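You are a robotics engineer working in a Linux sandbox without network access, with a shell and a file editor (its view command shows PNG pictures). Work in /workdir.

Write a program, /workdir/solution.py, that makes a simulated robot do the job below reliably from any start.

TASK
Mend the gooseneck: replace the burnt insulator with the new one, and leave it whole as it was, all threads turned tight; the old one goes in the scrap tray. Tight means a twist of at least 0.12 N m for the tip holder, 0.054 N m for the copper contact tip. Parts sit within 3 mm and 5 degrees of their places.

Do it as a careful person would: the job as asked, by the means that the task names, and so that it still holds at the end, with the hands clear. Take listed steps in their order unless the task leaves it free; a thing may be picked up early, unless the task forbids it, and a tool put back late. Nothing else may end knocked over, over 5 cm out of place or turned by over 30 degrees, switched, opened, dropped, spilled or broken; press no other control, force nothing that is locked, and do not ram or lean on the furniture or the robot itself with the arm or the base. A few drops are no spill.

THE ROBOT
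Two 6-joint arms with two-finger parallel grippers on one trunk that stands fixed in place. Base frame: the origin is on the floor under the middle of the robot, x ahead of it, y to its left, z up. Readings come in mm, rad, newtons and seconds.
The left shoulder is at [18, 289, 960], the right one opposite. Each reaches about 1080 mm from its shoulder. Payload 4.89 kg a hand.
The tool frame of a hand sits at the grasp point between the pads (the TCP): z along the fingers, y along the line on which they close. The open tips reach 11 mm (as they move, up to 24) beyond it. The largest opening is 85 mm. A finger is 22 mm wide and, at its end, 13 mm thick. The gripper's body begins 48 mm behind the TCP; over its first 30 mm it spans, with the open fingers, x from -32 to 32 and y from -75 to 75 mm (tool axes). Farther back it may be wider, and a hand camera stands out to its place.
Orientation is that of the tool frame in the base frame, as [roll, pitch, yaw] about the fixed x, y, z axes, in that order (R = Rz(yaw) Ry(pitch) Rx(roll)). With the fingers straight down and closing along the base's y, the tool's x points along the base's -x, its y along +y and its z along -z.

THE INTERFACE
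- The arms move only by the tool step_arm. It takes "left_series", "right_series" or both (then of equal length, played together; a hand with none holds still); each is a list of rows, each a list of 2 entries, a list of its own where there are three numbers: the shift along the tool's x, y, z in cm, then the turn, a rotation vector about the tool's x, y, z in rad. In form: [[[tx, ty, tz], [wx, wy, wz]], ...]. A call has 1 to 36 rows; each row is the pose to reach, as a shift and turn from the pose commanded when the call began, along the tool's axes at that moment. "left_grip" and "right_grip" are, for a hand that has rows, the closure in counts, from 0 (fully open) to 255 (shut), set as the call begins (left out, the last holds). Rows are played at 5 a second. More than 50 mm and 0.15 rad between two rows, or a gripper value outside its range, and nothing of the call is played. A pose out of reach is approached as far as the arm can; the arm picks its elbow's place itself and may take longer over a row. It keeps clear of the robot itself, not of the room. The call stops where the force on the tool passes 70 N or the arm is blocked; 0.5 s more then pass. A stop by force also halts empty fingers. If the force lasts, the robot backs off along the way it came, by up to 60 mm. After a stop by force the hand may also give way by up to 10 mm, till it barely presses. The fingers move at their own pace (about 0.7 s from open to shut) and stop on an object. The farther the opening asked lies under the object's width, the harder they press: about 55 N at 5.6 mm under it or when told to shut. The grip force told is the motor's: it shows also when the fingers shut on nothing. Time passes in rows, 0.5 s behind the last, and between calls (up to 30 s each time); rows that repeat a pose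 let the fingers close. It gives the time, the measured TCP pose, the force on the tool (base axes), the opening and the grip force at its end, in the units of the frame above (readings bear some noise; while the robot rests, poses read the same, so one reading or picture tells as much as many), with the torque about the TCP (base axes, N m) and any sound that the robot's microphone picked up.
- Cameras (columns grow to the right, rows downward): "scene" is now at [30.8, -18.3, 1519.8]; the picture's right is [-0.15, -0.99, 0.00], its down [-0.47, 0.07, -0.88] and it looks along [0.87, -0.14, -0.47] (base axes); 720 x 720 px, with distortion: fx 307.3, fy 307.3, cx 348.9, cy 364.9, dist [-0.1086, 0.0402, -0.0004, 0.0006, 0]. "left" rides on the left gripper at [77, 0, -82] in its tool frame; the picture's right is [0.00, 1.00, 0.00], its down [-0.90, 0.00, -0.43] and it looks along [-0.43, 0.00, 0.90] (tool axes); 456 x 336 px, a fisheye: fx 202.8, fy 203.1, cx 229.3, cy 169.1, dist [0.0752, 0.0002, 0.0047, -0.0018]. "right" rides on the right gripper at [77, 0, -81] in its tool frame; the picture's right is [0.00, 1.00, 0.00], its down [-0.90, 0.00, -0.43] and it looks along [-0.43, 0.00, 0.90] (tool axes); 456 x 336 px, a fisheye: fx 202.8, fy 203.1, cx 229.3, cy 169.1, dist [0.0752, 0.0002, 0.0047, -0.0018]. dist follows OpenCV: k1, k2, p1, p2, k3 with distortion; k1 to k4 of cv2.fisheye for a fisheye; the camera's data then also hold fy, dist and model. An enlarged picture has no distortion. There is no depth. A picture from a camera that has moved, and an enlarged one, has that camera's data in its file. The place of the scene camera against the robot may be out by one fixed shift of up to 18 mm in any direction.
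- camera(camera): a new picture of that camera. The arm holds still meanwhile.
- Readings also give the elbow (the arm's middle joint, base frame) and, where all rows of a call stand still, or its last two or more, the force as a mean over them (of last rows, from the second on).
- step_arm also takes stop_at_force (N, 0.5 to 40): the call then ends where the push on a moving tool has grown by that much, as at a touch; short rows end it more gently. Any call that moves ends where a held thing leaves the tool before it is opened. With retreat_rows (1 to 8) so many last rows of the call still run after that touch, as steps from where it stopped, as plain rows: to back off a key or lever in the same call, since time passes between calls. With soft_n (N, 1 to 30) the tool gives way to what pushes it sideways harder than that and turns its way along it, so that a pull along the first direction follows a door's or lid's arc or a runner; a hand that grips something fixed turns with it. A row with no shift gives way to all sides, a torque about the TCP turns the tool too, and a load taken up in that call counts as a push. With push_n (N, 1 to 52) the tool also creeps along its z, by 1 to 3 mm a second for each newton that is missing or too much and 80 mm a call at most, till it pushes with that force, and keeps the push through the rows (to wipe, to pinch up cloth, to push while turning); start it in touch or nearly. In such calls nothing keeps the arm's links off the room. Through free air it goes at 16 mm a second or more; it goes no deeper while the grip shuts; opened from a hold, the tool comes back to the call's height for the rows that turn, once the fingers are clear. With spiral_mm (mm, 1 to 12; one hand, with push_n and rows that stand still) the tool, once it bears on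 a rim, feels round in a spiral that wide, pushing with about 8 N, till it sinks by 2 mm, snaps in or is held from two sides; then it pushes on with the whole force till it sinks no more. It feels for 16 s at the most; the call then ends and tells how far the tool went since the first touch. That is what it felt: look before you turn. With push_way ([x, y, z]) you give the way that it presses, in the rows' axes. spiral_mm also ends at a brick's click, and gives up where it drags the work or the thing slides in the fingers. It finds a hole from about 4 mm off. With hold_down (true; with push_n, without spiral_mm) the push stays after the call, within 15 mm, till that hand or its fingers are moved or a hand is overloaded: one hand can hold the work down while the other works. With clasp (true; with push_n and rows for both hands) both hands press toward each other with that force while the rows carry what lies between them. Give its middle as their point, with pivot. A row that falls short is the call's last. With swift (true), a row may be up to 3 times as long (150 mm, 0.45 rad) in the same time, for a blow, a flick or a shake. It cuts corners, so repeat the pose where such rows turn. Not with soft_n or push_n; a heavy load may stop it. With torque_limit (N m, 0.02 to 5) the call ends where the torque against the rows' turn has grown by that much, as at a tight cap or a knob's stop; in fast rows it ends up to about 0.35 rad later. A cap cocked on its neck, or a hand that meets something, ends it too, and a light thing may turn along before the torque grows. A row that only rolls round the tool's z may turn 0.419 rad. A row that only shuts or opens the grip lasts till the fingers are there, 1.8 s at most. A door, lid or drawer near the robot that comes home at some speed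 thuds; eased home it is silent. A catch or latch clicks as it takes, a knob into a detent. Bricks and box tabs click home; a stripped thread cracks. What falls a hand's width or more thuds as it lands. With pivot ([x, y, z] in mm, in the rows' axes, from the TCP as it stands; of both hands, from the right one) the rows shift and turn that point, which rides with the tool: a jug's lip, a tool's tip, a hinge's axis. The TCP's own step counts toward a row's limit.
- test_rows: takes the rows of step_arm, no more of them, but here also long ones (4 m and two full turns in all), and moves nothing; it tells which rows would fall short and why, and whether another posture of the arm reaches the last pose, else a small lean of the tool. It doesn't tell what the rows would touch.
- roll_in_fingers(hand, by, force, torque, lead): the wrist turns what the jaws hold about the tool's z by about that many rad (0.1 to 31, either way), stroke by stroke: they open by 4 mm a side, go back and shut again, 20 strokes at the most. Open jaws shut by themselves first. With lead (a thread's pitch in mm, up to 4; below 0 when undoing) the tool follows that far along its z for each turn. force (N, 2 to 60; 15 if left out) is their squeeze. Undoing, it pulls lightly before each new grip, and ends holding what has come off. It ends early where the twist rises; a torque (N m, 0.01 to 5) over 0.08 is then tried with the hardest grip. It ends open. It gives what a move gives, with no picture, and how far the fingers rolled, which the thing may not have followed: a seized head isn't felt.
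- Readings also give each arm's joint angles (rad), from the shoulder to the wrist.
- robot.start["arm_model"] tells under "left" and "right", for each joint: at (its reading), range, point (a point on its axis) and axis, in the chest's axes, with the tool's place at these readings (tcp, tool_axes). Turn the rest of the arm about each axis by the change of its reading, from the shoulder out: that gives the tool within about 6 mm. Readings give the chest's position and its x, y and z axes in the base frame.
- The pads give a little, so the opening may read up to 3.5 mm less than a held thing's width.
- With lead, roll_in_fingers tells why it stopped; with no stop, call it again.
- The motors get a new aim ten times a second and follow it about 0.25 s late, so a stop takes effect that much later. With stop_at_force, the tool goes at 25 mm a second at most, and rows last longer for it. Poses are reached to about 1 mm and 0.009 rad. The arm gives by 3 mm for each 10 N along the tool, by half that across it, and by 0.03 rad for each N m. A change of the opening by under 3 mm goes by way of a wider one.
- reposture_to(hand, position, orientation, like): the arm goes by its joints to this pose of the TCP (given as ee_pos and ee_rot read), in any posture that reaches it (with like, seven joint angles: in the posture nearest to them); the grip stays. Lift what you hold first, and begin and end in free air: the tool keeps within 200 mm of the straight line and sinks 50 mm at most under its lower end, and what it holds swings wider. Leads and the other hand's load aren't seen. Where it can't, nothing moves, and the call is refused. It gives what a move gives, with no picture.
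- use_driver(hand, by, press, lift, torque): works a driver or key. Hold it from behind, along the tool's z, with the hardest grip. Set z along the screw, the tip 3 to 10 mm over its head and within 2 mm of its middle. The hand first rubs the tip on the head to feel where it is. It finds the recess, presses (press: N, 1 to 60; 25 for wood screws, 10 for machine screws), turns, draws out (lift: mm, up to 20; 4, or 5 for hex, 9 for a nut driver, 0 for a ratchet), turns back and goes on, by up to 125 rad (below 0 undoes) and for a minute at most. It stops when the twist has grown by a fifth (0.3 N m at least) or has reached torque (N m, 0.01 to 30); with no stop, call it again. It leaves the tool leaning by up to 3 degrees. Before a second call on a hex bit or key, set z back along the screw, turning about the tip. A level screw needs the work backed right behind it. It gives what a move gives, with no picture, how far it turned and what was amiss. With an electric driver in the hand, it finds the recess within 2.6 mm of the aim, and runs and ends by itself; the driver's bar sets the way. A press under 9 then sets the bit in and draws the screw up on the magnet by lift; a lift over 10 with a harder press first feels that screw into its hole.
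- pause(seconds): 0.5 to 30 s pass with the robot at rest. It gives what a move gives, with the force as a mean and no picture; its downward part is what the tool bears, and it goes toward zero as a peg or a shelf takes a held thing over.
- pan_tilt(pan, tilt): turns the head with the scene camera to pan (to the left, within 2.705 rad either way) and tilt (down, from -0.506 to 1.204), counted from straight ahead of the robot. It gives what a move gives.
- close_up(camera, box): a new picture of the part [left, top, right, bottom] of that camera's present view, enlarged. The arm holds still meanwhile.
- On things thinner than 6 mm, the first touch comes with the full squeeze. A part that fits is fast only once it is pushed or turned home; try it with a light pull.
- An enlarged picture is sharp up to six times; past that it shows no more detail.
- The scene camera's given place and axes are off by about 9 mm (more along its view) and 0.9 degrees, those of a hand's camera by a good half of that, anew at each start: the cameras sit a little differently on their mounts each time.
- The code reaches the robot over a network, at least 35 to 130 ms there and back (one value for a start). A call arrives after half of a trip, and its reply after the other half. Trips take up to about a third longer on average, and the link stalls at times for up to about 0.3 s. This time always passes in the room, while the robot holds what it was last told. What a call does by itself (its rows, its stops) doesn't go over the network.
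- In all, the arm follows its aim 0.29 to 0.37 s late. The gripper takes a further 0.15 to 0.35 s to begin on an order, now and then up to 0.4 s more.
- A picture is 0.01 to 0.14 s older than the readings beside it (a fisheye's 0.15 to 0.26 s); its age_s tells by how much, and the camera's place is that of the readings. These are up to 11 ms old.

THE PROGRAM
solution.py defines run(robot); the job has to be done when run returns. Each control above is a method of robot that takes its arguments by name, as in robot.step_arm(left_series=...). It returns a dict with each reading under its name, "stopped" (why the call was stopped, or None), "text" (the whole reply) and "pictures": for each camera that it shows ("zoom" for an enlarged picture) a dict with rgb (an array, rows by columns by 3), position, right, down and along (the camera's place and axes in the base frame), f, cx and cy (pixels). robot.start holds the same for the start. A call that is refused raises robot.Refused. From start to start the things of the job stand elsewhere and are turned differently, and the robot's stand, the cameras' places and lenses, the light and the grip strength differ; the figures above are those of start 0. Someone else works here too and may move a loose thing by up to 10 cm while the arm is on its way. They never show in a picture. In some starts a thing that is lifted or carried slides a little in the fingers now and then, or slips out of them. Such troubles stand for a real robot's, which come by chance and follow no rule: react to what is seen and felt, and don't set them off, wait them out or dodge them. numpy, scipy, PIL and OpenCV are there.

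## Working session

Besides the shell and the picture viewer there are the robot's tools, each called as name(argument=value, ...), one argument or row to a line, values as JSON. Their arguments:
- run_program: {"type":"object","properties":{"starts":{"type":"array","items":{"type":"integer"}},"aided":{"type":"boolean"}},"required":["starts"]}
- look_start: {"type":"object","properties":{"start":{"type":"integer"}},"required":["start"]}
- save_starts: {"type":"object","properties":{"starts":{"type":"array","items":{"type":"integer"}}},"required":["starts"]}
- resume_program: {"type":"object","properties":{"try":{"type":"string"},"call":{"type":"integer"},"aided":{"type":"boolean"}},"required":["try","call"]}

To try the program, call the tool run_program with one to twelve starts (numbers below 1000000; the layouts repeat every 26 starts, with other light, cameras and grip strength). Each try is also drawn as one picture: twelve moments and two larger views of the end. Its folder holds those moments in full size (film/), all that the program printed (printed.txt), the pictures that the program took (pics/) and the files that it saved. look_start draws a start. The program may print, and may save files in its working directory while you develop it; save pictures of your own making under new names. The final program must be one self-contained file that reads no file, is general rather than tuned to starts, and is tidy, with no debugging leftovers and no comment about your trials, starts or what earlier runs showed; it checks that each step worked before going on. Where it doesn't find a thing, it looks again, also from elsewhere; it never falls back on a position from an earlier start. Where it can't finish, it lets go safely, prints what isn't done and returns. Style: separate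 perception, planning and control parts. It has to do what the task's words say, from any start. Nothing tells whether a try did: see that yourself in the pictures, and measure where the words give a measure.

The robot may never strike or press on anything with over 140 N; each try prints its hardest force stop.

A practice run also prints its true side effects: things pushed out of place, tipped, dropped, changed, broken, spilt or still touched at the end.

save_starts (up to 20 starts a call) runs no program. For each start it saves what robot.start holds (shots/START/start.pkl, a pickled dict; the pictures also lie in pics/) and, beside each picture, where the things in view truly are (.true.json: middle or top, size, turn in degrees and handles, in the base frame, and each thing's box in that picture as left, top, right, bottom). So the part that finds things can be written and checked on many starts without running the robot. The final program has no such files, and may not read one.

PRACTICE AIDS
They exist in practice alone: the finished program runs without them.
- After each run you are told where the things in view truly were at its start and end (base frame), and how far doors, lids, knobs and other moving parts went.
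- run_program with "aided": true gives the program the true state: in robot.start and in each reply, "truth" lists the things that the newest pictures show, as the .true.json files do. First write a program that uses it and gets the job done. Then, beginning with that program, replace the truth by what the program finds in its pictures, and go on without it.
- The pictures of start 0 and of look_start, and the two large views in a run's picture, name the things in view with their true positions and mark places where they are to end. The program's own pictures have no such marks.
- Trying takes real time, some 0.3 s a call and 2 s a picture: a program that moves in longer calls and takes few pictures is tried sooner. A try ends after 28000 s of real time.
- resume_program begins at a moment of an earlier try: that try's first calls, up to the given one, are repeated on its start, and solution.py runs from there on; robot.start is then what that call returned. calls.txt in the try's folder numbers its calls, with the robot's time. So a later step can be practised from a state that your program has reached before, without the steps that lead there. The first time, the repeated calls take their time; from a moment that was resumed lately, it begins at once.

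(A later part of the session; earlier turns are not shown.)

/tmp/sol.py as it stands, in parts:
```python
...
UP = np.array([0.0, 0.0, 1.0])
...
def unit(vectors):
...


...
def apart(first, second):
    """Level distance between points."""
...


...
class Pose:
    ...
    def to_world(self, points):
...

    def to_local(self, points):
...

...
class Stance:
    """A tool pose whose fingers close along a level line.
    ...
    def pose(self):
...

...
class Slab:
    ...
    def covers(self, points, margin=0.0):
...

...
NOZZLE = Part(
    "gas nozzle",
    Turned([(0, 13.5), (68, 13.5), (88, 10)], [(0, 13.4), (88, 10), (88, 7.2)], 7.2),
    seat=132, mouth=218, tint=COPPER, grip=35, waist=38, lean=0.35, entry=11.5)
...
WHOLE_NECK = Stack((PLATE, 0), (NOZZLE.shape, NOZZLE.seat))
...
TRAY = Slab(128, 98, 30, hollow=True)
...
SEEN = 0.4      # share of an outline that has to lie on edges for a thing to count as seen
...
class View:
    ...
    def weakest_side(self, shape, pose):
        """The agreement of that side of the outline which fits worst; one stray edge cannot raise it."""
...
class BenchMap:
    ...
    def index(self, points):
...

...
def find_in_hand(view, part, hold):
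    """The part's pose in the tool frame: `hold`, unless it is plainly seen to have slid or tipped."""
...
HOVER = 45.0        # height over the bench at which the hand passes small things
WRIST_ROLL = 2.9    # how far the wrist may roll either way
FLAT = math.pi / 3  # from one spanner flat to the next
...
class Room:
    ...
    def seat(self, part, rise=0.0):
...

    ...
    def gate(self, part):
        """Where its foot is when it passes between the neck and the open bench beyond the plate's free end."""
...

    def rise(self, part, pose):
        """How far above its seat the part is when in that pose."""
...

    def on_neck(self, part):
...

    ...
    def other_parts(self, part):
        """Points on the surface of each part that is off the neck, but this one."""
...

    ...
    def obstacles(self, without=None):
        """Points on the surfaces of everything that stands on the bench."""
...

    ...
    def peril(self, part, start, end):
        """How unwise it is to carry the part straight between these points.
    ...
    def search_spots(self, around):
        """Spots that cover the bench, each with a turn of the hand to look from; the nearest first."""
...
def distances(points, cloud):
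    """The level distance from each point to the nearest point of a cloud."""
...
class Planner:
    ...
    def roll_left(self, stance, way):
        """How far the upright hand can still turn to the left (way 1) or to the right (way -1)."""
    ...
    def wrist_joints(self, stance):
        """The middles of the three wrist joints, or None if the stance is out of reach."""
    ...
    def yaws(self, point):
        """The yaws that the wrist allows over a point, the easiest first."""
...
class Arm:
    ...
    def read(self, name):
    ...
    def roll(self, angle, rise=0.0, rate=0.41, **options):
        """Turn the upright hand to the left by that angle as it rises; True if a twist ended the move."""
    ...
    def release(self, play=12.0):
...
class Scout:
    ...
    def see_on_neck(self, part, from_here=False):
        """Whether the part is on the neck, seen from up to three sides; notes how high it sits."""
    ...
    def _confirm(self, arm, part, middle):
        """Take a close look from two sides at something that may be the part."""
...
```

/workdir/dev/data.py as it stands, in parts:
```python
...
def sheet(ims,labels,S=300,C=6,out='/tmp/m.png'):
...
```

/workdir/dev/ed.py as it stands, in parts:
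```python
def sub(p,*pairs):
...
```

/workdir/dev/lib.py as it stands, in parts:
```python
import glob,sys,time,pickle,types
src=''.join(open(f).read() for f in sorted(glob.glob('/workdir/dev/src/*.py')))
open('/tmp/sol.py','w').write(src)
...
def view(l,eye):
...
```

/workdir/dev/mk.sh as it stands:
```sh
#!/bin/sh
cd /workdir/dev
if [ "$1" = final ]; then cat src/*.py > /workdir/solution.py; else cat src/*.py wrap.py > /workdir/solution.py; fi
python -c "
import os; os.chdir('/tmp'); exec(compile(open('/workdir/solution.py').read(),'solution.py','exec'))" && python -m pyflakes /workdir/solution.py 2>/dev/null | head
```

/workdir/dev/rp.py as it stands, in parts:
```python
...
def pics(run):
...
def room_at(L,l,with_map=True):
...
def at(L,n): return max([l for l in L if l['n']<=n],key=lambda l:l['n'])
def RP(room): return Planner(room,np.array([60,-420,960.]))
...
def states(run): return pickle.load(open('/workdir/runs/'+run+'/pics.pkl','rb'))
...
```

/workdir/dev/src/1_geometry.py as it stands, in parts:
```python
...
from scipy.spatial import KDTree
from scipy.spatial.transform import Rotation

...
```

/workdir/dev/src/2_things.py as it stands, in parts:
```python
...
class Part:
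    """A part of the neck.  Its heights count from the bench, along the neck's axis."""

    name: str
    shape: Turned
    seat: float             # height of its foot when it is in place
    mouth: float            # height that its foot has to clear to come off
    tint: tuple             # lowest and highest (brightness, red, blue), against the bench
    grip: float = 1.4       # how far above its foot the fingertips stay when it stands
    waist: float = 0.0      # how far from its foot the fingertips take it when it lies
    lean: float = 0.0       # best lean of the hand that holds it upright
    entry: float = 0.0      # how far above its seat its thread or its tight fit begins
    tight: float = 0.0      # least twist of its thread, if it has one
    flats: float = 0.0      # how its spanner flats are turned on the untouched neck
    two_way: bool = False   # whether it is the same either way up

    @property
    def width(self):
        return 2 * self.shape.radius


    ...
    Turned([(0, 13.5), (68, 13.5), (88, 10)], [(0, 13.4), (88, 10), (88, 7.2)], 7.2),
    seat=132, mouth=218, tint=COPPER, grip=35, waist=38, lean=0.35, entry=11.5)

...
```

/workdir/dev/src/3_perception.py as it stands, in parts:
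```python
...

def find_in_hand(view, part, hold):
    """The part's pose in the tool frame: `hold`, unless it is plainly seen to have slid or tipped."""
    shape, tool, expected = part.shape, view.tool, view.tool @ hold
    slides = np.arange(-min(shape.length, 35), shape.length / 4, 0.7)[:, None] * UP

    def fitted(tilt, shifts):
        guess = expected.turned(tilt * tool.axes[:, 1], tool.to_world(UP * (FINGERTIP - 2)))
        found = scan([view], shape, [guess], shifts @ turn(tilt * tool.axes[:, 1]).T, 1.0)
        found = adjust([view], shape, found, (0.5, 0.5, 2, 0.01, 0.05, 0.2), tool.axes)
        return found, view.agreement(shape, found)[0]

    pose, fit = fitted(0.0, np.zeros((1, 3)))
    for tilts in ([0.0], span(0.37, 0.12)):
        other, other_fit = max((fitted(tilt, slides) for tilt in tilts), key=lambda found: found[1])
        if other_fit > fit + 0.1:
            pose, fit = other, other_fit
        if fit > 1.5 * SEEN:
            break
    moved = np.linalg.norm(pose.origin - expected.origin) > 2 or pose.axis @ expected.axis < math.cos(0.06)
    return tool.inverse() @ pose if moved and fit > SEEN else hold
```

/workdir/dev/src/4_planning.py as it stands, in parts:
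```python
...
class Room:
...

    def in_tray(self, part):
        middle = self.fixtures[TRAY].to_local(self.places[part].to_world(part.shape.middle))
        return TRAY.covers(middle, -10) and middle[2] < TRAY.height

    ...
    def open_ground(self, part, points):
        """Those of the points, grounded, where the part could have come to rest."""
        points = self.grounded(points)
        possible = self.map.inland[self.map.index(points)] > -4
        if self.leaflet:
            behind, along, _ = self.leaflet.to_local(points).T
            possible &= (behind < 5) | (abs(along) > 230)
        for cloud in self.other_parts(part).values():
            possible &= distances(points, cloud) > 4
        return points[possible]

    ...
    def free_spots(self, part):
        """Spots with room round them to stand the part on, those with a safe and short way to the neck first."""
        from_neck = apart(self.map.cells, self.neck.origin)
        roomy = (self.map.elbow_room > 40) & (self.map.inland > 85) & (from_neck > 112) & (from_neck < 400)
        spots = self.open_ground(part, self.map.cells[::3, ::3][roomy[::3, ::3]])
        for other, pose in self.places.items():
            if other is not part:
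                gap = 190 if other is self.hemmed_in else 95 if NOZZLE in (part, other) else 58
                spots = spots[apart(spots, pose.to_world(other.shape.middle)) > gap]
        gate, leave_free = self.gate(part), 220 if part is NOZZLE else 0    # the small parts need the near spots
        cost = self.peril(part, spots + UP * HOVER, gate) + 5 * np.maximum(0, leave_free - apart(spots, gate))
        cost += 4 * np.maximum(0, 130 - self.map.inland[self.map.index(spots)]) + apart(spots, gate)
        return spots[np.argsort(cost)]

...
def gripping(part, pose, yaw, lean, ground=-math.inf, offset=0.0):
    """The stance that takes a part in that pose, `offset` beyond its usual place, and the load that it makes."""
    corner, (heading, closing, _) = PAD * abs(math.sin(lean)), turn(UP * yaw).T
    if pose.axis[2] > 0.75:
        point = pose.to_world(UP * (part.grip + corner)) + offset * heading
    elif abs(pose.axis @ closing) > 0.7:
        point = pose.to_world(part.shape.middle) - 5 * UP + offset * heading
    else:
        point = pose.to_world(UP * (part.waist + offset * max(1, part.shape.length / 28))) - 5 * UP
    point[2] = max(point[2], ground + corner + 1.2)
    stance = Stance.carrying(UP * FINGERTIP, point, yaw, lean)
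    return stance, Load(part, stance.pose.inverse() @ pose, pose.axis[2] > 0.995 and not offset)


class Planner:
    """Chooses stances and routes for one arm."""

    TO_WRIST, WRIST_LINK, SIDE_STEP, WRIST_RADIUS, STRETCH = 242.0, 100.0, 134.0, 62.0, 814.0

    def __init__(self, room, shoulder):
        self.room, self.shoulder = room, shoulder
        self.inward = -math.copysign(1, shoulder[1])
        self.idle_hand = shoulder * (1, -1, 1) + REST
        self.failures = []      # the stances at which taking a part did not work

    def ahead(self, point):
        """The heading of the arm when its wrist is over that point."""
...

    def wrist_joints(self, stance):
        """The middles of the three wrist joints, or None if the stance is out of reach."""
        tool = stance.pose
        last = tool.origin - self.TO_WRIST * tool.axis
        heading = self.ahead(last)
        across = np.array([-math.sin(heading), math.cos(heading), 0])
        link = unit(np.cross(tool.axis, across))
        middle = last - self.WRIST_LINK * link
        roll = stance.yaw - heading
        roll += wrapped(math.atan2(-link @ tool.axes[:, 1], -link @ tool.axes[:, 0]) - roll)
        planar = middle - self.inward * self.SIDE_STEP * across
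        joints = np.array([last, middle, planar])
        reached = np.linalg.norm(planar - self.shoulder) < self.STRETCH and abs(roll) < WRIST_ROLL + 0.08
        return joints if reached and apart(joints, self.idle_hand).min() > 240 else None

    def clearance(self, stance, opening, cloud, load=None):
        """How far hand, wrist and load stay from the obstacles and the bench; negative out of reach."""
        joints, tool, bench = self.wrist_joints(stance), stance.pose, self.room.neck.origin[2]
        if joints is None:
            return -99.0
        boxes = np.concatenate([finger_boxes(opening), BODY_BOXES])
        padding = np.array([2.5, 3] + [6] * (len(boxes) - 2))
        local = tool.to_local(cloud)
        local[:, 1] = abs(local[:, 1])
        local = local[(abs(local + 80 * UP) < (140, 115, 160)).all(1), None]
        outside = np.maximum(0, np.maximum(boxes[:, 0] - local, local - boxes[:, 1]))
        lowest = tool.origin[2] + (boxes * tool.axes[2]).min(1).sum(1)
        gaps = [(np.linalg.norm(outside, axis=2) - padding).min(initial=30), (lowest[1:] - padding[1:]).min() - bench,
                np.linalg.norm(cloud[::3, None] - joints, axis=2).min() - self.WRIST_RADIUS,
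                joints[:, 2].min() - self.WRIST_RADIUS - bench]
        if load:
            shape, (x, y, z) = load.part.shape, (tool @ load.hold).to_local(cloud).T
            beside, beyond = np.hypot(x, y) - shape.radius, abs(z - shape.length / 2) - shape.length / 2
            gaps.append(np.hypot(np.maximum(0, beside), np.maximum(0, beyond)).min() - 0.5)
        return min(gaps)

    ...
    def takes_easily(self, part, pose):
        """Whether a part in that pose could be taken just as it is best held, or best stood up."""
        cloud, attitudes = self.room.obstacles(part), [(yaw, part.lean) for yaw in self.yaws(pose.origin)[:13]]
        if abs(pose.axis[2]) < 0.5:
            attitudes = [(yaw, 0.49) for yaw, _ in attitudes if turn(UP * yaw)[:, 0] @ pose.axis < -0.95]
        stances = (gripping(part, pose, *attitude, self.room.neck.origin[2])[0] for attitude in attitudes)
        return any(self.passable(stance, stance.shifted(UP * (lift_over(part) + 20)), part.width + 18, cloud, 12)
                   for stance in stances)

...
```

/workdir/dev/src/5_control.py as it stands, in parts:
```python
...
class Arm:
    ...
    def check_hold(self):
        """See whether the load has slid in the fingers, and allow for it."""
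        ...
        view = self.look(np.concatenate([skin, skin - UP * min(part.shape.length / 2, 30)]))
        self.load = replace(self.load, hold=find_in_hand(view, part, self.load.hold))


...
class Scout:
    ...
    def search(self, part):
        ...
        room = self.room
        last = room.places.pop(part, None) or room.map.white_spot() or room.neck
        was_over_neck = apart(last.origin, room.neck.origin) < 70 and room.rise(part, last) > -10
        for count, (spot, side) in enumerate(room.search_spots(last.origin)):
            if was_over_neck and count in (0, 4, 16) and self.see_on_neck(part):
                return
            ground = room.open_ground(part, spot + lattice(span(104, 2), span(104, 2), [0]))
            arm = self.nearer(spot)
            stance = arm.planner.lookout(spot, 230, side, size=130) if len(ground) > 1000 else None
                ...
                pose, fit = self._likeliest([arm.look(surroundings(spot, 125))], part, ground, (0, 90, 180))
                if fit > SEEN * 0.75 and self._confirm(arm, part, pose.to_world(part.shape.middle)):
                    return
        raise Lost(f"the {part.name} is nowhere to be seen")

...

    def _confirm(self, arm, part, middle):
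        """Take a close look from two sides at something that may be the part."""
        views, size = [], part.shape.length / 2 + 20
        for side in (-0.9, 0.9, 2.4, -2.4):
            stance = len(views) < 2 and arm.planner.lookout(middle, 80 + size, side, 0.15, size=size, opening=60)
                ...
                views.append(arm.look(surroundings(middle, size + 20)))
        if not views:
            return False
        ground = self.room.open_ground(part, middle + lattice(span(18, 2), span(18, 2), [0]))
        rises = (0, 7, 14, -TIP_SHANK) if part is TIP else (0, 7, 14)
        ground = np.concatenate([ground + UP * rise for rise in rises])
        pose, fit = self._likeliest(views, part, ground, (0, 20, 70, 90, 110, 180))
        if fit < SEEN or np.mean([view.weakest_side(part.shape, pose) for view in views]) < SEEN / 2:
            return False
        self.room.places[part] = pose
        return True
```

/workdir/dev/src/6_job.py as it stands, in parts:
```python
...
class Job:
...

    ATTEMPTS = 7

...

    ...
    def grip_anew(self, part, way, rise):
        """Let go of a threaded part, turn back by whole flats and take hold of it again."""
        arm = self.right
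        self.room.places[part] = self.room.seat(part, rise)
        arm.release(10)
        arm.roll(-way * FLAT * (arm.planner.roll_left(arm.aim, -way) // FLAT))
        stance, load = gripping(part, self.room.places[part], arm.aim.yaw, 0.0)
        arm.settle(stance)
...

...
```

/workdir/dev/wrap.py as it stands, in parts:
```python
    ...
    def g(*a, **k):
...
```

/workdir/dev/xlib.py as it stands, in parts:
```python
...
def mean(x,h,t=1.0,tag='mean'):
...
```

```bash
cd /workdir/dev; grep -E 'burnt' ../runs/032_start409/log.txt | grep -v 'best_fit\|weakest' | cut -c1-210 | tail -28; grep -E 'INJECT' ../runs/032_start409/log.txt | cut -c1-120
```

```text
[ 280  584.4]  > take_on_neck burnt insulator
[ 289  600.0]   = take_hold L(burnt insulator P(0.0,0.0,25.6 y-1.46 t180) sq=True) -> None open=27.6 gf=29.4 at P(890.0,-190.5,883.2 y-3.03 t180) 
[ 292  604.1]   = check_hold  -> None L(burnt insulator P(0.0,0.0,25.6 y-1.46 t180) sq=True) open=27.6 err=[ 0.2 -0.5 -0.1] true=[890.0, -190.0, 921.0] tilt=0 age=0 
[ 294  613.2]    INJECT drop burnt insulator P(-8.8,27.8,180.2 y-1.58 t0)
[ 298  622.3] > search burnt insulator
[ 310  646.8]  = _confirm left burnt insulator [871.5  86.5 753.6] -> False  cpu7
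[ 323  675.9]  = _confirm left burnt insulator [873.6  85.7 753.6] -> False  cpu7
[ 342  723.3]  = _confirm left burnt insulator [862.5  87.3 753.6] -> False  cpu7
[ 362  776.1]  = _confirm left burnt insulator [841.  176.9 753.6] -> True  cpu8
[ 362  776.1] > strip burnt insulator
[ 931 1772.0] > scrap burnt insulator
[ 931 1772.0]  > fetch left burnt insulator function
[ 932 1781.3]   > pick_up left burnt insulator
[ 936 1788.7]    = see left burnt insulator 10 -> P(830.0,184.8,757.9 y0.03 t70) fit=0.46 err=[-44.5 367.    5.3] true=[881.0, -182.0, 755.0] tilt=180 age=0 
[ 941 1798.9]    TROUBLE it is not where it was | see left burnt insulator 10 S(460.1,-419.8,1170.0 y0.00 l0.00) open 39.4 0.0 F [0.4, -0.4, -0.6]
[ 943 1801.8] > search burnt insulator
[ 958 1828.1]  = _confirm left burnt insulator [882.7  85.7 753.6] -> False  cpu6
[ 969 1851.2]  = _confirm left burnt insulator [869.1  87.6 753.6] -> False  cpu7
[1022 1985.5]  = _confirm right burnt insulator [ 879.3 -182.9  754.6] -> True  cpu7
[1022 1985.5] > scrap burnt insulator
[1022 1985.5]  > fetch left burnt insulator function
[1023 1996.8]   > pick_up left burnt insulator
[1028 2006.1]    = see left burnt insulator 10 -> P(880.6,-183.2,747.3 y-0.00 t0) fit=0.84 err=[-0.4 -1.2 -0.7] true=[881.0, -182.0, 755.0] tilt=180 age=0 
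[1033 2012.5]    = see left burnt insulator 4 -> P(882.0,-183.7,747.4 y-0.00 t0) fit=0.77 err=[ 1.  -1.7 -0.6] true=[881.0, -182.0, 755.0] tilt=180 age=0 
[1036 2016.8]    = take_hold L(burnt insulator P(4.7,-0.0,30.6 y2.54 t144) sq=True) -> None open=27.2 gf=28.7 at P(869.6,-176.9,774.5 y2.65 t144) 
[1039 2020.1]    = check_hold  -> None L(burnt insulator P(4.7,-0.0,30.6 y2.54 t144) sq=True) open=27.2 err=[ 2.  -0.8 -1.1] true=[881.0, -183.0, 801.0] tilt=179 age=0 
[1046 2032.4]   = check_hold  -> None L(burnt insulator P(4.7,-0.0,30.6 y2.54 t144) sq=True) open=27.2 err=[ 1.1 -0.2 -0.7] true=[889.0, 157.0, 800.0] tilt=180 age=0 
[1053 2043.4]   = see left burnt insulator 6 -> P(888.1,156.8,743.7 y0.35 t0) fit=0.84 err=[-0.9 -0.2 -0.3] true=[889.0, 157.0, 751.0] tilt=180 age=0 
[  81  176.7]    INJECT drop gas nozzle P(-54.8,236.4,73.9 y-1.31 t0)
[ 132  302.5]    INJECT drop contact tip P(0.6,23.6,203.0 y2.30 t0)
[ 242  514.3]    INJECT drop steel sleeve P(-80.4,131.8,50.9 y-1.43 t0)
[ 294  613.2]    INJECT drop burnt insulator P(-8.8,27.8,180.2 y-1.58 t0)
[ 473  970.6]   INJECT drop tip holder P(-69.5,67.5,114.0 y2.05 t0)
[ 729 1372.2]     INJECT drop contact tip P(-66.9,24.6,52.1 y-1.31 t92)
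[ 772 1467.5]     INJECT drop contact tip P(-45.1,-174.4,58.7 y3.09 t85)
```

```bash
cd /workdir/dev; awk '{n=substr($0,2,4)+0} n>=298 && n<=362' ../runs/032_start409/log.txt | cut -c1-170; cat > /tmp/a.py <<'E'
import sys; sys.path.insert(0,'/workdir/dev')
from rp import *
ims=[];lab=[]
for run,ns in (('032_start409',range(298,363)),):
    L=pics(run)
    for l in L:
        if l['n'] in ns: ims.append(l['file']); lab.append(f"{run[-3:]} {l['n']} {l['tag'][:30]}")
sheet(ims,lab,S=270,C=6)
E
python /tmp/a.py
```

```text
[ 298  622.3] > search burnt insulator
[ 302  632.4]    best_fit 1 2 (P(872.0,79.5,754.0 y-1.50 t93) 0.443) err=[ -9.5 268.5  -1.4] true=[881.0, -182.0, 755.0] tilt=180 age=0
[ 310  646.8]    best_fit 2 0 (None 0.) 
[ 310  646.8]  = _confirm left burnt insulator [871.5  86.5 753.6] -> False  cpu7
[ 315  659.9]    best_fit 1 1 (P(874.1,78.8,754.3 y-1.50 t95) 0.451) err=[ -7.4 267.7  -1.4] true=[881.0, -182.0, 755.0] tilt=180 age=0
[ 323  675.9]    best_fit 2 0 (None 0.) 
[ 323  675.9]  = _confirm left burnt insulator [873.6  85.7 753.6] -> False  cpu7
[ 328  694.0]    best_fit 1 0 (None 0.) 
[ 333  707.3]    best_fit 1 1 (P(863.3,80.4,753.7 y-1.44 t91) 0.308) err=[-18.5 269.3  -1.4] true=[881.0, -182.0, 755.0] tilt=180 age=0
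[ 342  723.3]    best_fit 2 0 (None 0.) 
[ 342  723.3]  = _confirm left burnt insulator [862.5  87.3 753.6] -> False  cpu7
[ 347  736.8]    best_fit 1 2 (P(873.5,224.9,753.5 y2.14 t89) 0.128) err=[-11.3 412.8  -1.4] true=[881.0, -182.0, 755.0] tilt=180 age=0
[ 351  748.5]    best_fit 1 3 (P(863.9,70.8,754.0 y-1.79 t93) 0.147) err=[-15.6 259.6  -1.4] true=[881.0, -182.0, 755.0] tilt=180 age=0
[ 355  761.8]    best_fit 1 1 (P(834.1,176.9,752.5 y0.00 t81) 0.662) err=[-40.  358.9  -1.4] true=[881.0, -182.0, 755.0] tilt=180 age=0
[ 362  776.1]    best_fit 2 2 (P(831.3,189.5,758.0 y-0.01 t72) 0.559) err=[-43.  371.4   5.3] true=[881.0, -182.0, 755.0] tilt=180 age=0
[ 362  776.1]  = weakest_side Turned P(831.3,189.5,758.0 y-0.01 t72) -> 0.416  
[ 362  776.1]  = weakest_side Turned P(831.3,189.5,758.0 y-0.01 t72) -> 0.294  
[ 362  776.1]  = _confirm left burnt insulator [841.  176.9 753.6] -> True  cpu8
[ 362  776.1] = search  -> None P(831.3,189.5,758.0 y-0.01 t72) err=[-43.  371.4   5.3] true=[881.0, -182.0, 755.0] tilt=180 age=0 cpu50
[ 362  776.1] > strip burnt insulator
[ 362  776.1] > fit new insulator
[ 362  776.1]  > fetch right new insulator method
```

View /tmp/m.png

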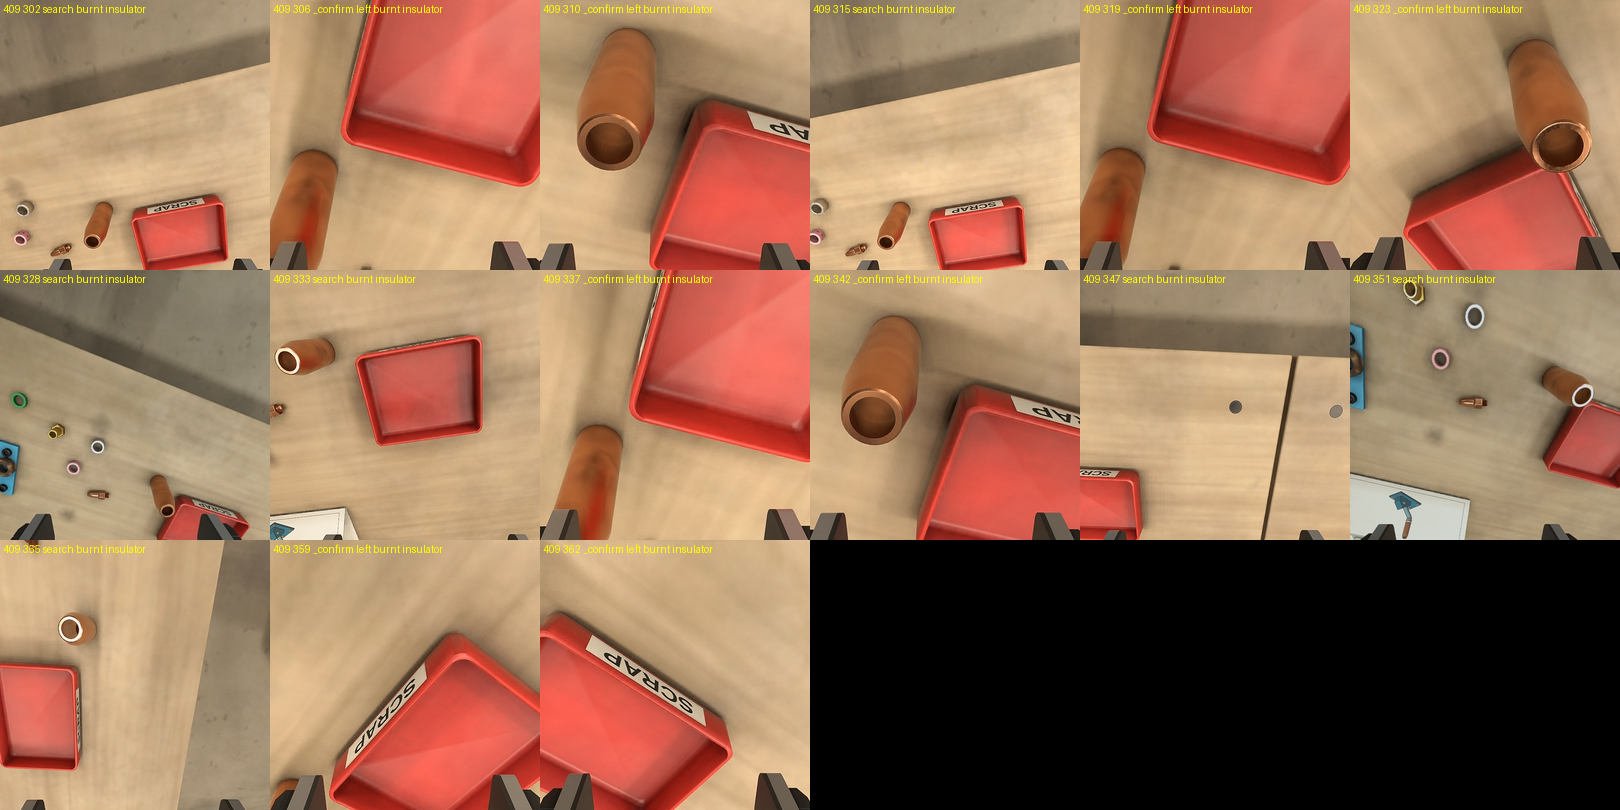

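```bash
cd /workdir/dev; cat ed.py; cp -r src src_032; python - <<'E'
from ed import *
sub("""    waist: float = 0.0      # how far from its foot the fingertips take it when it lies
""","""    waist: float = 0.0      # how far from its foot the fingertips take it when it lies
    depth: float = 5.0      # how far past its axis they reach then
""")
sub("grip=35, waist=38, lean=0.35","grip=35, waist=38, depth=12, lean=0.35")
sub("""        point = pose.to_world(part.shape.middle) - 5 * UP + offset * heading
""","""        point = pose.to_world(part.shape.middle) - part.depth * UP + offset * heading
""")
sub("max(1, part.shape.length / 28))) - 5 * UP","max(1, part.shape.length / 28))) - part.depth * UP")

# forearm
sub("""    TO_WRIST, WRIST_LINK, SIDE_STEP, WRIST_RADIUS, STRETCH = 242.0, 100.0, 134.0, 62.0, 814.0
""","""    TO_WRIST, WRIST_LINK, SIDE_STEP, FOREARM, UPPER_ARM = 242.0, 100.0, 134.0, 392.0, 425.0
    ARM_RADIUS = 62.0
""")
sub('''    def wrist_joints(self, stance):
        """The middles of the three wrist joints, or None if the stance is out of reach."""''','''    def arm_points(self, stance):
        """Points along the middle of the wrist and the forearm, or None if the stance is out of reach."""''')
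sub("""        planar = middle - self.inward * self.SIDE_STEP * across
        joints = np.array([last, middle, planar])
        reached = np.linalg.norm(planar - self.shoulder) < self.STRETCH and abs(roll) < WRIST_ROLL + 0.08
        return joints if reached and apart(joints, self.idle_hand).min() > 240 else None
""","""        first = middle - self.inward * self.SIDE_STEP * across
        stretch, way = math.dist(first, self.shoulder), unit(first - self.shoulder)
        if (stretch > self.UPPER_ARM + self.FOREARM - 3 or abs(roll) > WRIST_ROLL + 0.08
                or apart([last, middle, first], self.idle_hand).min() < 240):
            return None
        bend = math.acos(min(1, (stretch ** 2 + self.FOREARM ** 2 - self.UPPER_ARM ** 2) / (2 * stretch * self.FOREARM)))
        to_elbow = math.sin(bend) * unit(UP - way * way[2]) - math.cos(bend) * way
        return np.array([last, middle, first, *(first + length * to_elbow for length in (70, 140, 210, 280))])
""")
sub('''"""How far hand, wrist and load stay from the obstacles and the bench; negative out of reach."""
        joints, tool, bench = self.wrist_joints(stance), stance.pose, self.room.neck.origin[2]
        if joints is None:''','''"""How far hand, arm and load stay from the obstacles and the bench; negative out of reach."""
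        arm, tool, bench = self.arm_points(stance), stance.pose, self.room.neck.origin[2]
        if arm is None:''')
sub("""        gaps = [(np.linalg.norm(outside, axis=2) - padding).min(initial=30), (lowest[1:] - padding[1:]).min() - bench,
                np.linalg.norm(cloud[::3, None] - joints, axis=2).min() - self.WRIST_RADIUS,
                joints[:, 2].min() - self.WRIST_RADIUS - bench]
""","""        underside = arm[:, 2].min() - self.ARM_RADIUS
        gaps = [(np.linalg.norm(outside, axis=2) - padding).min(initial=30), (lowest[1:] - padding[1:]).min() - bench,
                cdist(cloud[cloud[:, 2] > underside - 30], arm).min(initial=999) - self.ARM_RADIUS, underside - bench]
""")
sub("from scipy.spatial.transform import Rotation","from scipy.spatial.distance import cdist\nfrom scipy.spatial.transform import Rotation")
sub('''        """Whether a part in that pose could be taken just as it is best held, or best stood up."""
        cloud, attitudes = self.room.obstacles(part), [(yaw, part.lean) for yaw in self.yaws(pose.origin)[:13]]
''','''        """Whether a part in that pose could be taken as it is best held or stood up, even beside the whole neck."""
        cloud = np.concatenate([self.room.obstacles(part), self.room.neck.to_world(WHOLE_NECK.skin)])
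        attitudes = [(yaw, part.lean) for yaw in self.yaws(pose.origin)[:13]]
''')

# parking near where the load is
sub('''        """Spots with room round them to stand the part on, those with a safe and short way to the neck first."""''',
    '''        """Spots with room round them to stand the part on; those nearby and with a safe way to the neck first."""''')
sub("""        gate, leave_free = self.gate(part), 220 if part is NOZZLE else 0    # the small parts need the near spots
        cost = self.peril(part, spots + UP * HOVER, gate) + 5 * np.maximum(0, leave_free - apart(spots, gate))
        cost += 4 * np.maximum(0, 130 - self.map.inland[self.map.index(spots)]) + apart(spots, gate)
""","""        gate = self.gate(part)
        way = apart(spots, gate if self.on_neck(part) else self.places[part].origin)
        cost = way + self.peril(part, spots + UP * HOVER, gate)
        cost += 4 * np.maximum(0, 130 - self.map.inland[self.map.index(spots)])
        if part is NOZZLE and self.on_neck(part):
            cost += 5 * np.maximum(0, 220 - way)    # the small parts need the near spots
""")

# search
sub("""        for cloud in self.other_parts(part).values():
            possible &= distances(points, cloud) > 4
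""","""        if TRAY in self.fixtures:
            in_tray = self.fixtures[TRAY].to_local(points)
            possible &= TRAY.covers(in_tray, -part.width / 3) | ~TRAY.covers(in_tray, part.width / 4)
        for cloud in self.other_parts(part).values():
            possible &= distances(points, cloud) > 4
""")
sub("""        was_over_neck = apart(last.origin, room.neck.origin) < 70 and room.rise(part, last) > -10
        for count, (spot, side) in enumerate(room.search_spots(last.origin)):
            if was_over_neck and count in (0, 4, 16) and self.see_on_neck(part):
                return
""","""        was_over_neck = apart(last.origin, room.neck.origin) < 70 and room.rise(part, last) > -10
        best, best_score = None, 0.0
        for count, (spot, side) in enumerate(room.search_spots(last.origin)):
            if count in (0 if was_over_neck else 2, 6, 16) and room.seat_is_free(part) and self.see_on_neck(part):
                return
""")
sub("""                if fit > SEEN * 0.75 and self._confirm(arm, part, pose.to_world(part.shape.middle)):
                    return
""","""                pose, score = self._confirm(arm, part, pose) if fit > SEEN * 0.75 else (None, 0.0)
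                if score > best_score:
                    best, best_score = pose, score
            if best_score > SEEN * (1 if count < 20 else 0.8):
                room.places[part] = best
                return
""")
sub('''    def _confirm(self, arm, part, middle):
        """Take a close look from two sides at something that may be the part."""
        views, size = [], part.shape.length / 2 + 20
''','''    def _confirm(self, arm, part, guess):
        """Look closely from two sides at something that may be the part; gives its pose and how well it fits."""
        views, middle, size = [], guess.to_world(part.shape.middle), part.shape.length / 2 + 20
''')
sub("""        if not views:
            return False
""","""        if not views:
            return None, 0.0
""")
sub("""(0, 20, 70, 90, 110, 180))
        if fit < SEEN or np.mean([view.weakest_side(part.shape, pose) for view in views]) < SEEN / 2:
            return False
        self.room.places[part] = pose
        return True
""","""(0, 20, 45, 70, 90, 110, 180))
        return pose, fit and min(fit, 2 * np.mean([view.weakest_side(part.shape, pose) for view in views]))
""")
sub("""    def in_tray(self, part):""","""    def seat_is_free(self, part):
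        \"\"\"Whether no twin of the part, which could be mistaken for it, is on the neck.\"\"\"
        return not any(self.on_neck(other) for other in self.places
                       if other is not part and (other.seat, other.width) == (part.seat, part.width))

    def in_tray(self, part):""")

# hold check
sub("def find_in_hand(view, part, hold):","def find_in_hand(view, part, hold, least_fit):")
sub("if moved and fit > SEEN else hold","if moved and fit > least_fit else hold")
sub("""        self.load = replace(self.load, hold=find_in_hand(view, part, self.load.hold))
""","""        least_fit = SEEN if self.load.square else 1.6 * SEEN    # little shows of a part that was taken lying
        self.load = replace(self.load, hold=find_in_hand(view, part, self.load.hold, least_fit))
""")

# corners
sub('''        """Let go of a threaded part, turn back by whole flats and take hold of it again."""
        arm = self.right
        self.room.places[part] = self.room.seat(part, rise)
        arm.release(10)
        arm.roll(-way * FLAT * (arm.planner.roll_left(arm.aim, -way) // FLAT))
''','''        """Let go of a threaded part, turn back and take hold of it again by its flats."""
        arm = self.right
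        self.room.places[part] = self.room.seat(part, rise)
        skew = FLAT / 2 if arm.opening > 1.15 * part.width else 0.0     # held across the corners
        arm.release(10)
        arm.roll(-way * (FLAT * ((arm.planner.roll_left(arm.aim, -way) - skew) // FLAT) + skew))
''')
sub("    ATTEMPTS = 7","    ATTEMPTS = 12")
E
./mk.sh; awk 'length>120{print FILENAME": "FNR}' src/*.py; grep -n 'wrist_joints\|WRIST_RADIUS\|STRETCH' src/*.py
```

```text
def sub(p,*pairs):
    p='/workdir/dev/src/'+p; s=open(p).read()
    for a,b in zip(pairs[::2],pairs[1::2]):
        assert s.count(a)==1,(p,a,s.count(a)); s=s.replace(a,b)
    open(p,'w').write(s)
def cut(p,a,b,new):
    p='/workdir/dev/src/'+p; s=open(p).read(); assert s.count(a)==1,(a,s.count(a))
    i=s.index(a); j=s.index(b,i+1) if b else len(s); open(p,'w').write(s[:i]+new+s[j:])
src/4_planning.py:238:    TO_WRIST, WRIST_LINK, SIDE_STEP, WRIST_RADIUS, STRETCH = 242.0, 100.0, 134.0, 62.0, 814.0
src/4_planning.py:256:    def wrist_joints(self, stance):
src/4_planning.py:268:        reached = np.linalg.norm(planar - self.shoulder) < self.STRETCH and abs(roll) < WRIST_ROLL + 0.08
src/4_planning.py:273:        joints, tool, bench = self.wrist_joints(stance), stance.pose, self.room.neck.origin[2]
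src/4_planning.py:284:                np.linalg.norm(cloud[::3, None] - joints, axis=2).min() - self.WRIST_RADIUS,
src/4_planning.py:285:                joints[:, 2].min() - self.WRIST_RADIUS - bench]Traceback (most recent call last):
  File "<stdin>", line 2, in <module>
  File "/workdir/dev/ed.py", line 2, in sub
    p='/workdir/dev/src/'+p; s=open(p).read()
                               ~~~~^^^
FileNotFoundError: [Errno 2] No such file or directory: '/workdir/dev/src/    waist: float = 0.0      # how far from its foot the fingertips take it when it lies\n'
```

```bash
cd /workdir/dev; cat >> ed.py <<'E'
import glob
def rep(a,b):
    fs=[f for f in glob.glob('/workdir/dev/src/*.py') if a in open(f).read()]
    if len(fs)!=1 or open(fs[0]).read().count(a)!=1: print('!!! NOT UNIQUE/FOUND',len(fs),a[:150]); return
    s=open(fs[0]).read(); open(fs[0],'w').write(s.replace(a,b))
E
python - <<'E'
from ed import rep as sub
sub("""    waist: float = 0.0      # how far from its foot the fingertips take it when it lies
""","""    waist: float = 0.0      # how far from its foot the fingertips take it when it lies
    depth: float = 5.0      # how far past its axis they reach then
""")
sub("grip=35, waist=38, lean=0.35","grip=35, waist=38, depth=12, lean=0.35")
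sub("""        point = pose.to_world(part.shape.middle) - 5 * UP + offset * heading
""","""        point = pose.to_world(part.shape.middle) - part.depth * UP + offset * heading
""")
sub("max(1, part.shape.length / 28))) - 5 * UP","max(1, part.shape.length / 28))) - part.depth * UP")

# forearm
sub("""    TO_WRIST, WRIST_LINK, SIDE_STEP, WRIST_RADIUS, STRETCH = 242.0, 100.0, 134.0, 62.0, 814.0
""","""    TO_WRIST, WRIST_LINK, SIDE_STEP, FOREARM, UPPER_ARM = 242.0, 100.0, 134.0, 392.0, 425.0
    ARM_RADIUS = 62.0
""")
sub('''    def wrist_joints(self, stance):
        """The middles of the three wrist joints, or None if the stance is out of reach."""''','''    def arm_points(self, stance):
        """Points along the middle of the wrist and the forearm, or None if the stance is out of reach."""''')
sub("""        planar = middle - self.inward * self.SIDE_STEP * across
        joints = np.array([last, middle, planar])
        reached = np.linalg.norm(planar - self.shoulder) < self.STRETCH and abs(roll) < WRIST_ROLL + 0.08
        return joints if reached and apart(joints, self.idle_hand).min() > 240 else None
""","""        first = middle - self.inward * self.SIDE_STEP * across
        stretch, way = math.dist(first, self.shoulder), unit(first - self.shoulder)
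        if (stretch > self.UPPER_ARM + self.FOREARM - 3 or abs(roll) > WRIST_ROLL + 0.08
                or apart([last, middle, first], self.idle_hand).min() < 240):
            return None
        cosine = (stretch ** 2 + self.FOREARM ** 2 - self.UPPER_ARM ** 2) / (2 * stretch * self.FOREARM)
        to_elbow = math.sqrt(max(0, 1 - cosine ** 2)) * unit(UP - way * way[2]) - cosine * way
        return np.array([last, middle, first, *(first + length * to_elbow for length in (70, 140, 210, 280))])
""")
sub('''"""How far hand, wrist and load stay from the obstacles and the bench; negative out of reach."""
        joints, tool, bench = self.wrist_joints(stance), stance.pose, self.room.neck.origin[2]
        if joints is None:''','''"""How far hand, arm and load stay from the obstacles and the bench; negative out of reach."""
        arm, tool, bench = self.arm_points(stance), stance.pose, self.room.neck.origin[2]
        if arm is None:''')
sub("""        gaps = [(np.linalg.norm(outside, axis=2) - padding).min(initial=30), (lowest[1:] - padding[1:]).min() - bench,
                np.linalg.norm(cloud[::3, None] - joints, axis=2).min() - self.WRIST_RADIUS,
                joints[:, 2].min() - self.WRIST_RADIUS - bench]
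""","""        underside = arm[:, 2].min() - self.ARM_RADIUS
        gaps = [(np.linalg.norm(outside, axis=2) - padding).min(initial=30), (lowest[1:] - padding[1:]).min() - bench,
                cdist(cloud[cloud[:, 2] > underside - 30], arm).min(initial=999) - self.ARM_RADIUS, underside - bench]
""")
sub("from scipy.spatial.transform import Rotation","from scipy.spatial.distance import cdist\nfrom scipy.spatial.transform import Rotation")
sub('''        """Whether a part in that pose could be taken just as it is best held, or best stood up."""
        cloud, attitudes = self.room.obstacles(part), [(yaw, part.lean) for yaw in self.yaws(pose.origin)[:13]]
''','''        """Whether a part in that pose could be taken as it is best held or stood up, even beside the whole neck."""
        cloud = np.concatenate([self.room.obstacles(part), self.room.neck.to_world(WHOLE_NECK.skin)])
        attitudes = [(yaw, part.lean) for yaw in self.yaws(pose.origin)[:13]]
''')

# parking near where the load is
sub('''        """Spots with room round them to stand the part on, those with a safe and short way to the neck first."""''',
    '''        """Spots with room round them to stand the part on; those nearby and with a safe way to the neck first."""''')
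sub("""        gate, leave_free = self.gate(part), 220 if part is NOZZLE else 0    # the small parts need the near spots
        cost = self.peril(part, spots + UP * HOVER, gate) + 5 * np.maximum(0, leave_free - apart(spots, gate))
        cost += 4 * np.maximum(0, 130 - self.map.inland[self.map.index(spots)]) + apart(spots, gate)
""","""        gate = self.gate(part)
        way = apart(spots, gate if self.on_neck(part) else self.places[part].origin)
        cost = way + self.peril(part, spots + UP * HOVER, gate)
        cost += 4 * np.maximum(0, 130 - self.map.inland[self.map.index(spots)])
        if part is NOZZLE and self.on_neck(part):
            cost += 5 * np.maximum(0, 220 - way)    # the small parts need the near spots
""")

# search
sub("""        for cloud in self.other_parts(part).values():
            possible &= distances(points, cloud) > 4
""","""        if TRAY in self.fixtures:
            in_tray = self.fixtures[TRAY].to_local(points)
            possible &= TRAY.covers(in_tray, -part.width / 3) | ~TRAY.covers(in_tray, part.width / 4)
        for cloud in self.other_parts(part).values():
            possible &= distances(points, cloud) > 4
""")
sub("""        was_over_neck = apart(last.origin, room.neck.origin) < 70 and room.rise(part, last) > -10
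        for count, (spot, side) in enumerate(room.search_spots(last.origin)):
            if was_over_neck and count in (0, 4, 16) and self.see_on_neck(part):
                return
""","""        was_over_neck = apart(last.origin, room.neck.origin) < 70 and room.rise(part, last) > -10
        best, best_score = None, 0.0
        for count, (spot, side) in enumerate(room.search_spots(last.origin)):
            if count in (0 if was_over_neck else 2, 6, 16) and room.seat_is_free(part) and self.see_on_neck(part):
                return
""")
sub("""                if fit > SEEN * 0.75 and self._confirm(arm, part, pose.to_world(part.shape.middle)):
                    return
""","""                pose, score = self._confirm(arm, part, pose) if fit > SEEN * 0.75 else (None, 0.0)
                if score > best_score:
                    best, best_score = pose, score
            if best_score > SEEN * (1 if count < 20 else 0.8):
                room.places[part] = best
                return
""")
sub('''    def _confirm(self, arm, part, middle):
        """Take a close look from two sides at something that may be the part."""
        views, size = [], part.shape.length / 2 + 20
''','''    def _confirm(self, arm, part, guess):
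        """Look closely from two sides at something that may be the part; gives its pose and how well it fits."""
        views, middle, size = [], guess.to_world(part.shape.middle), part.shape.length / 2 + 20
''')
sub("""        if not views:
            return False
""","""        if not views:
            return None, 0.0
""")
sub("""(0, 20, 70, 90, 110, 180))
        if fit < SEEN or np.mean([view.weakest_side(part.shape, pose) for view in views]) < SEEN / 2:
            return False
        self.room.places[part] = pose
        return True
""","""(0, 20, 45, 70, 90, 110, 180))
        return pose, fit and min(fit, 2 * np.mean([view.weakest_side(part.shape, pose) for view in views]))
""")
sub("""    def in_tray(self, part):""","""    def seat_is_free(self, part):
        \"\"\"Whether no twin of the part, which could be mistaken for it, is on the neck.\"\"\"
        return not any(self.on_neck(other) for other in self.places
                       if other is not part and (other.seat, other.width) == (part.seat, part.width))

    def in_tray(self, part):""")

# hold check
sub("def find_in_hand(view, part, hold):","def find_in_hand(view, part, hold, least_fit):")
sub("if moved and fit > SEEN else hold","if moved and fit > least_fit else hold")
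sub("""        self.load = replace(self.load, hold=find_in_hand(view, part, self.load.hold))
""","""        least_fit = SEEN if self.load.square else 1.6 * SEEN    # little shows of a part that was taken lying
        self.load = replace(self.load, hold=find_in_hand(view, part, self.load.hold, least_fit))
""")

# corners
sub('''        """Let go of a threaded part, turn back by whole flats and take hold of it again."""
        arm = self.right
        self.room.places[part] = self.room.seat(part, rise)
        arm.release(10)
        arm.roll(-way * FLAT * (arm.planner.roll_left(arm.aim, -way) // FLAT))
''','''        """Let go of a threaded part, turn back and take hold of it again by its flats."""
        arm = self.right
        self.room.places[part] = self.room.seat(part, rise)
        skew = FLAT / 2 if arm.opening > 1.15 * part.width else 0.0     # held across the corners
        arm.release(10)
        arm.roll(-way * (FLAT * ((arm.planner.roll_left(arm.aim, -way) - skew) // FLAT) + skew))
''')
sub("    ATTEMPTS = 7","    ATTEMPTS = 12")
E
./mk.sh; awk 'length>120{print FILENAME": "FNR}' src/*.py; grep -n 'wrist_joints\|WRIST_RADIUS\|STRETCH' src/*.py; cat rooms.py cov.py
cat > /tmp/a.py <<'E'
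import sys; sys.path.insert(0,'/workdir/dev')
from rp import *
import re
def armgap(p,st,cloud):
    a=p.arm_points(st); return None if a is None else (cdist(cloud,a).min(0)-62).round()
for run in ('032_start405','036_start406'):
    S=states(run)
    for l in open('/workdir/runs/'+run+'/log.txt'):
        if 'TROUBLE' in l and 'forearm' in l:
            n=int(l[1:5]); m=re.findall(r'S\(([-\d.]+),([-\d.]+),([-\d.]+) y([-\d.]+) l([-\d.]+)\)',l)[-1]; v=list(map(float,m))
            r=room_at(None,at(S,n),False); print(run,n,v,armgap(RP(r),Stance(np.array(v[:3]),v[3],v[4]),r.obstacles()))
w=[]
for f in sorted(glob.glob('/workdir/runs/03[02]*/pics.pkl')):
    for l in pickle.load(open(f,'rb'))[::2]:
        if l['state']['neck'] and l['side']=='right':
            r=room_at(None,l,False); g=armgap(RP(r),Stance(*l['state']['arms']['right']['aim']),r.obstacles())
            if g is not None: w.append((g[3:].min(),g[:3].min(),f[14:26],l['n'],l['tag'][:40]))
w.sort(); print(len(w)); [print(x) for x in w[:12]]
E
python /tmp/a.py
```

```text
from lib import *
_M=pickle.load(open('/workdir/dev/maps.pkl','rb'))
SH={'right':np.array([60,-420,960.]),'left':np.array([60,420,960.])}
def room_of(key):
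    o=_M[key]; room=Room(); room.set_neck(Pose(*o['neck']))
    room.map=BenchMap.__new__(BenchMap); room.map.__dict__.update(o['map'])
    room.leaflet=room.map.leaflet()
    for s,r in ((BLOCK,room.map.block()),(TRAY,room.map.tray())):
        if r: room.fixtures[s]=r
    return room
KEYS={}
for k in _M: KEYS.setdefault(int(k.split('start')[1])%26,k)
from rooms import *
from multiprocessing import Pool
BELOW={NEW:(),SEAL:(NEW,),SLEEVE:(NEW,SEAL),HOLDER:(NEW,SEAL,SLEEVE),DIFFUSER:(NEW,SEAL,SLEEVE,HOLDER),TIP:(NEW,SEAL,SLEEVE,HOLDER,DIFFUSER),NOZZLE:(NEW,SEAL,SLEEVE,HOLDER,DIFFUSER,TIP)}
PARTS=list(BELOW); ROOMS={}
def sample(seed):
    rng=np.random.default_rng(seed); lay=rng.choice(sorted(KEYS)); part=PARTS[rng.integers(7)]
    r=ROOMS.get(lay) or ROOMS.setdefault(lay,room_of(KEYS[lay])); r.places={p:r.seat(p) for p in BELOW[part]}
    cloud=r.obstacles()
    while True:
        xy=r.neck.origin+np.r_[rng.normal(0,60,2),0]
        tilt=math.pi/2 if rng.random()<(0.9 if part in(TIP,HOLDER,NOZZLE) else 0.45) else 0
        axes=turn(UP*rng.uniform(0,7))@turn((0,tilt,0))
        pose=r.dropped(part,Pose(xy-axes@part.shape.middle,axes)); skin=pose.to_world(part.shape.skin)
        g=r.grounded(skin)[:,2]
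        if (skin[:,2]<g-0.5).any() or not len(r.open_ground(part,xy[None])): continue
        if KDTree(cloud[cloud[:,2]>skin[:,2].min()+0.5]).query(skin)[0].min()<4: continue
        l=r.neck.to_local(skin)
        if ((l[:,0]>42)&(l[:,0]<114)&(l[:,1]>-30)&(l[:,1]<24)).any(): continue
        r.places[part]=pose; return lay,r,part,pose
def test(seed):
    lay,r,part,pose=sample(seed); t=time.process_time(); res=0
    for k,(mk,side) in enumerate(((False,'right'),(False,'left'),(True,'right'),(True,'left'))):
        if Planner(r,SH[side]).grasp(part,mk): res=k+1; break
    return seed,lay,part.name,(pose.to_world(part.shape.middle)-r.neck.origin),pose.axis,res,time.process_time()-t
if __name__=='__main__':
    with Pool(2) as p: out=p.map(test,range(int(sys.argv[1])),chunksize=5)
    pickle.dump(out,open('/tmp/cov.pkl','wb'))
    print(np.bincount([o[5] for o in out]),'cpu max',max(o[6] for o in out))
    for o in out:
        if not o[5]: print(o[0],'lay',o[1],o[2],o[3].round(0),'axis',o[4].round(2))
032_start405 734 [925.9, 64.1, 812.9, 0.64, 0.38] [ 79.  21.  12.  43. 100. 165. 231.]
032_start405 759 [924.0, 71.0, 819.1, -2.51, -0.37] [ 89.  32.  11.  40.  97. 161. 228.]
036_start406 92 [710.8, 221.7, 790.6, -1.86, -1.06] [ 80. 113.  49. 106. 169. 236. 297.]
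768
(np.float64(64.0), np.float64(33.0), '032_start406', 847, 'see right gas nozzle 4')
(np.float64(72.0), np.float64(11.0), '032_start406', 815, 'see right gas nozzle 4')
(np.float64(75.0), np.float64(58.0), '032_start405', 755, 'see right gas nozzle 10')
(np.float64(76.0), np.float64(36.0), '032_start406', 753, 'see right gas nozzle 4')
(np.float64(76.0), np.float64(59.0), '032_start405', 730, 'see right gas nozzle 10')
(np.float64(83.0), np.float64(58.0), '032_start400', 357, 'see right new insulator 4')
(np.float64(84.0), np.float64(18.0), '032_start400', 883, 'see right gas nozzle 4')
(np.float64(84.0), np.float64(57.0), '032_start408', 353, 'see right green ring 4')
(np.float64(92.0), np.float64(46.0), '032_start406', 859, 'check_hold ')
(np.float64(94.0), np.float64(30.0), '032_start407', 583, 'see right new insulator 4')
(np.float64(96.0), np.float64(70.0), '032_start400', 346, 'see right new insulator 6')
(np.float64(96.0), np.float64(78.0), '032_start405', 345, 'check_hold ')
```

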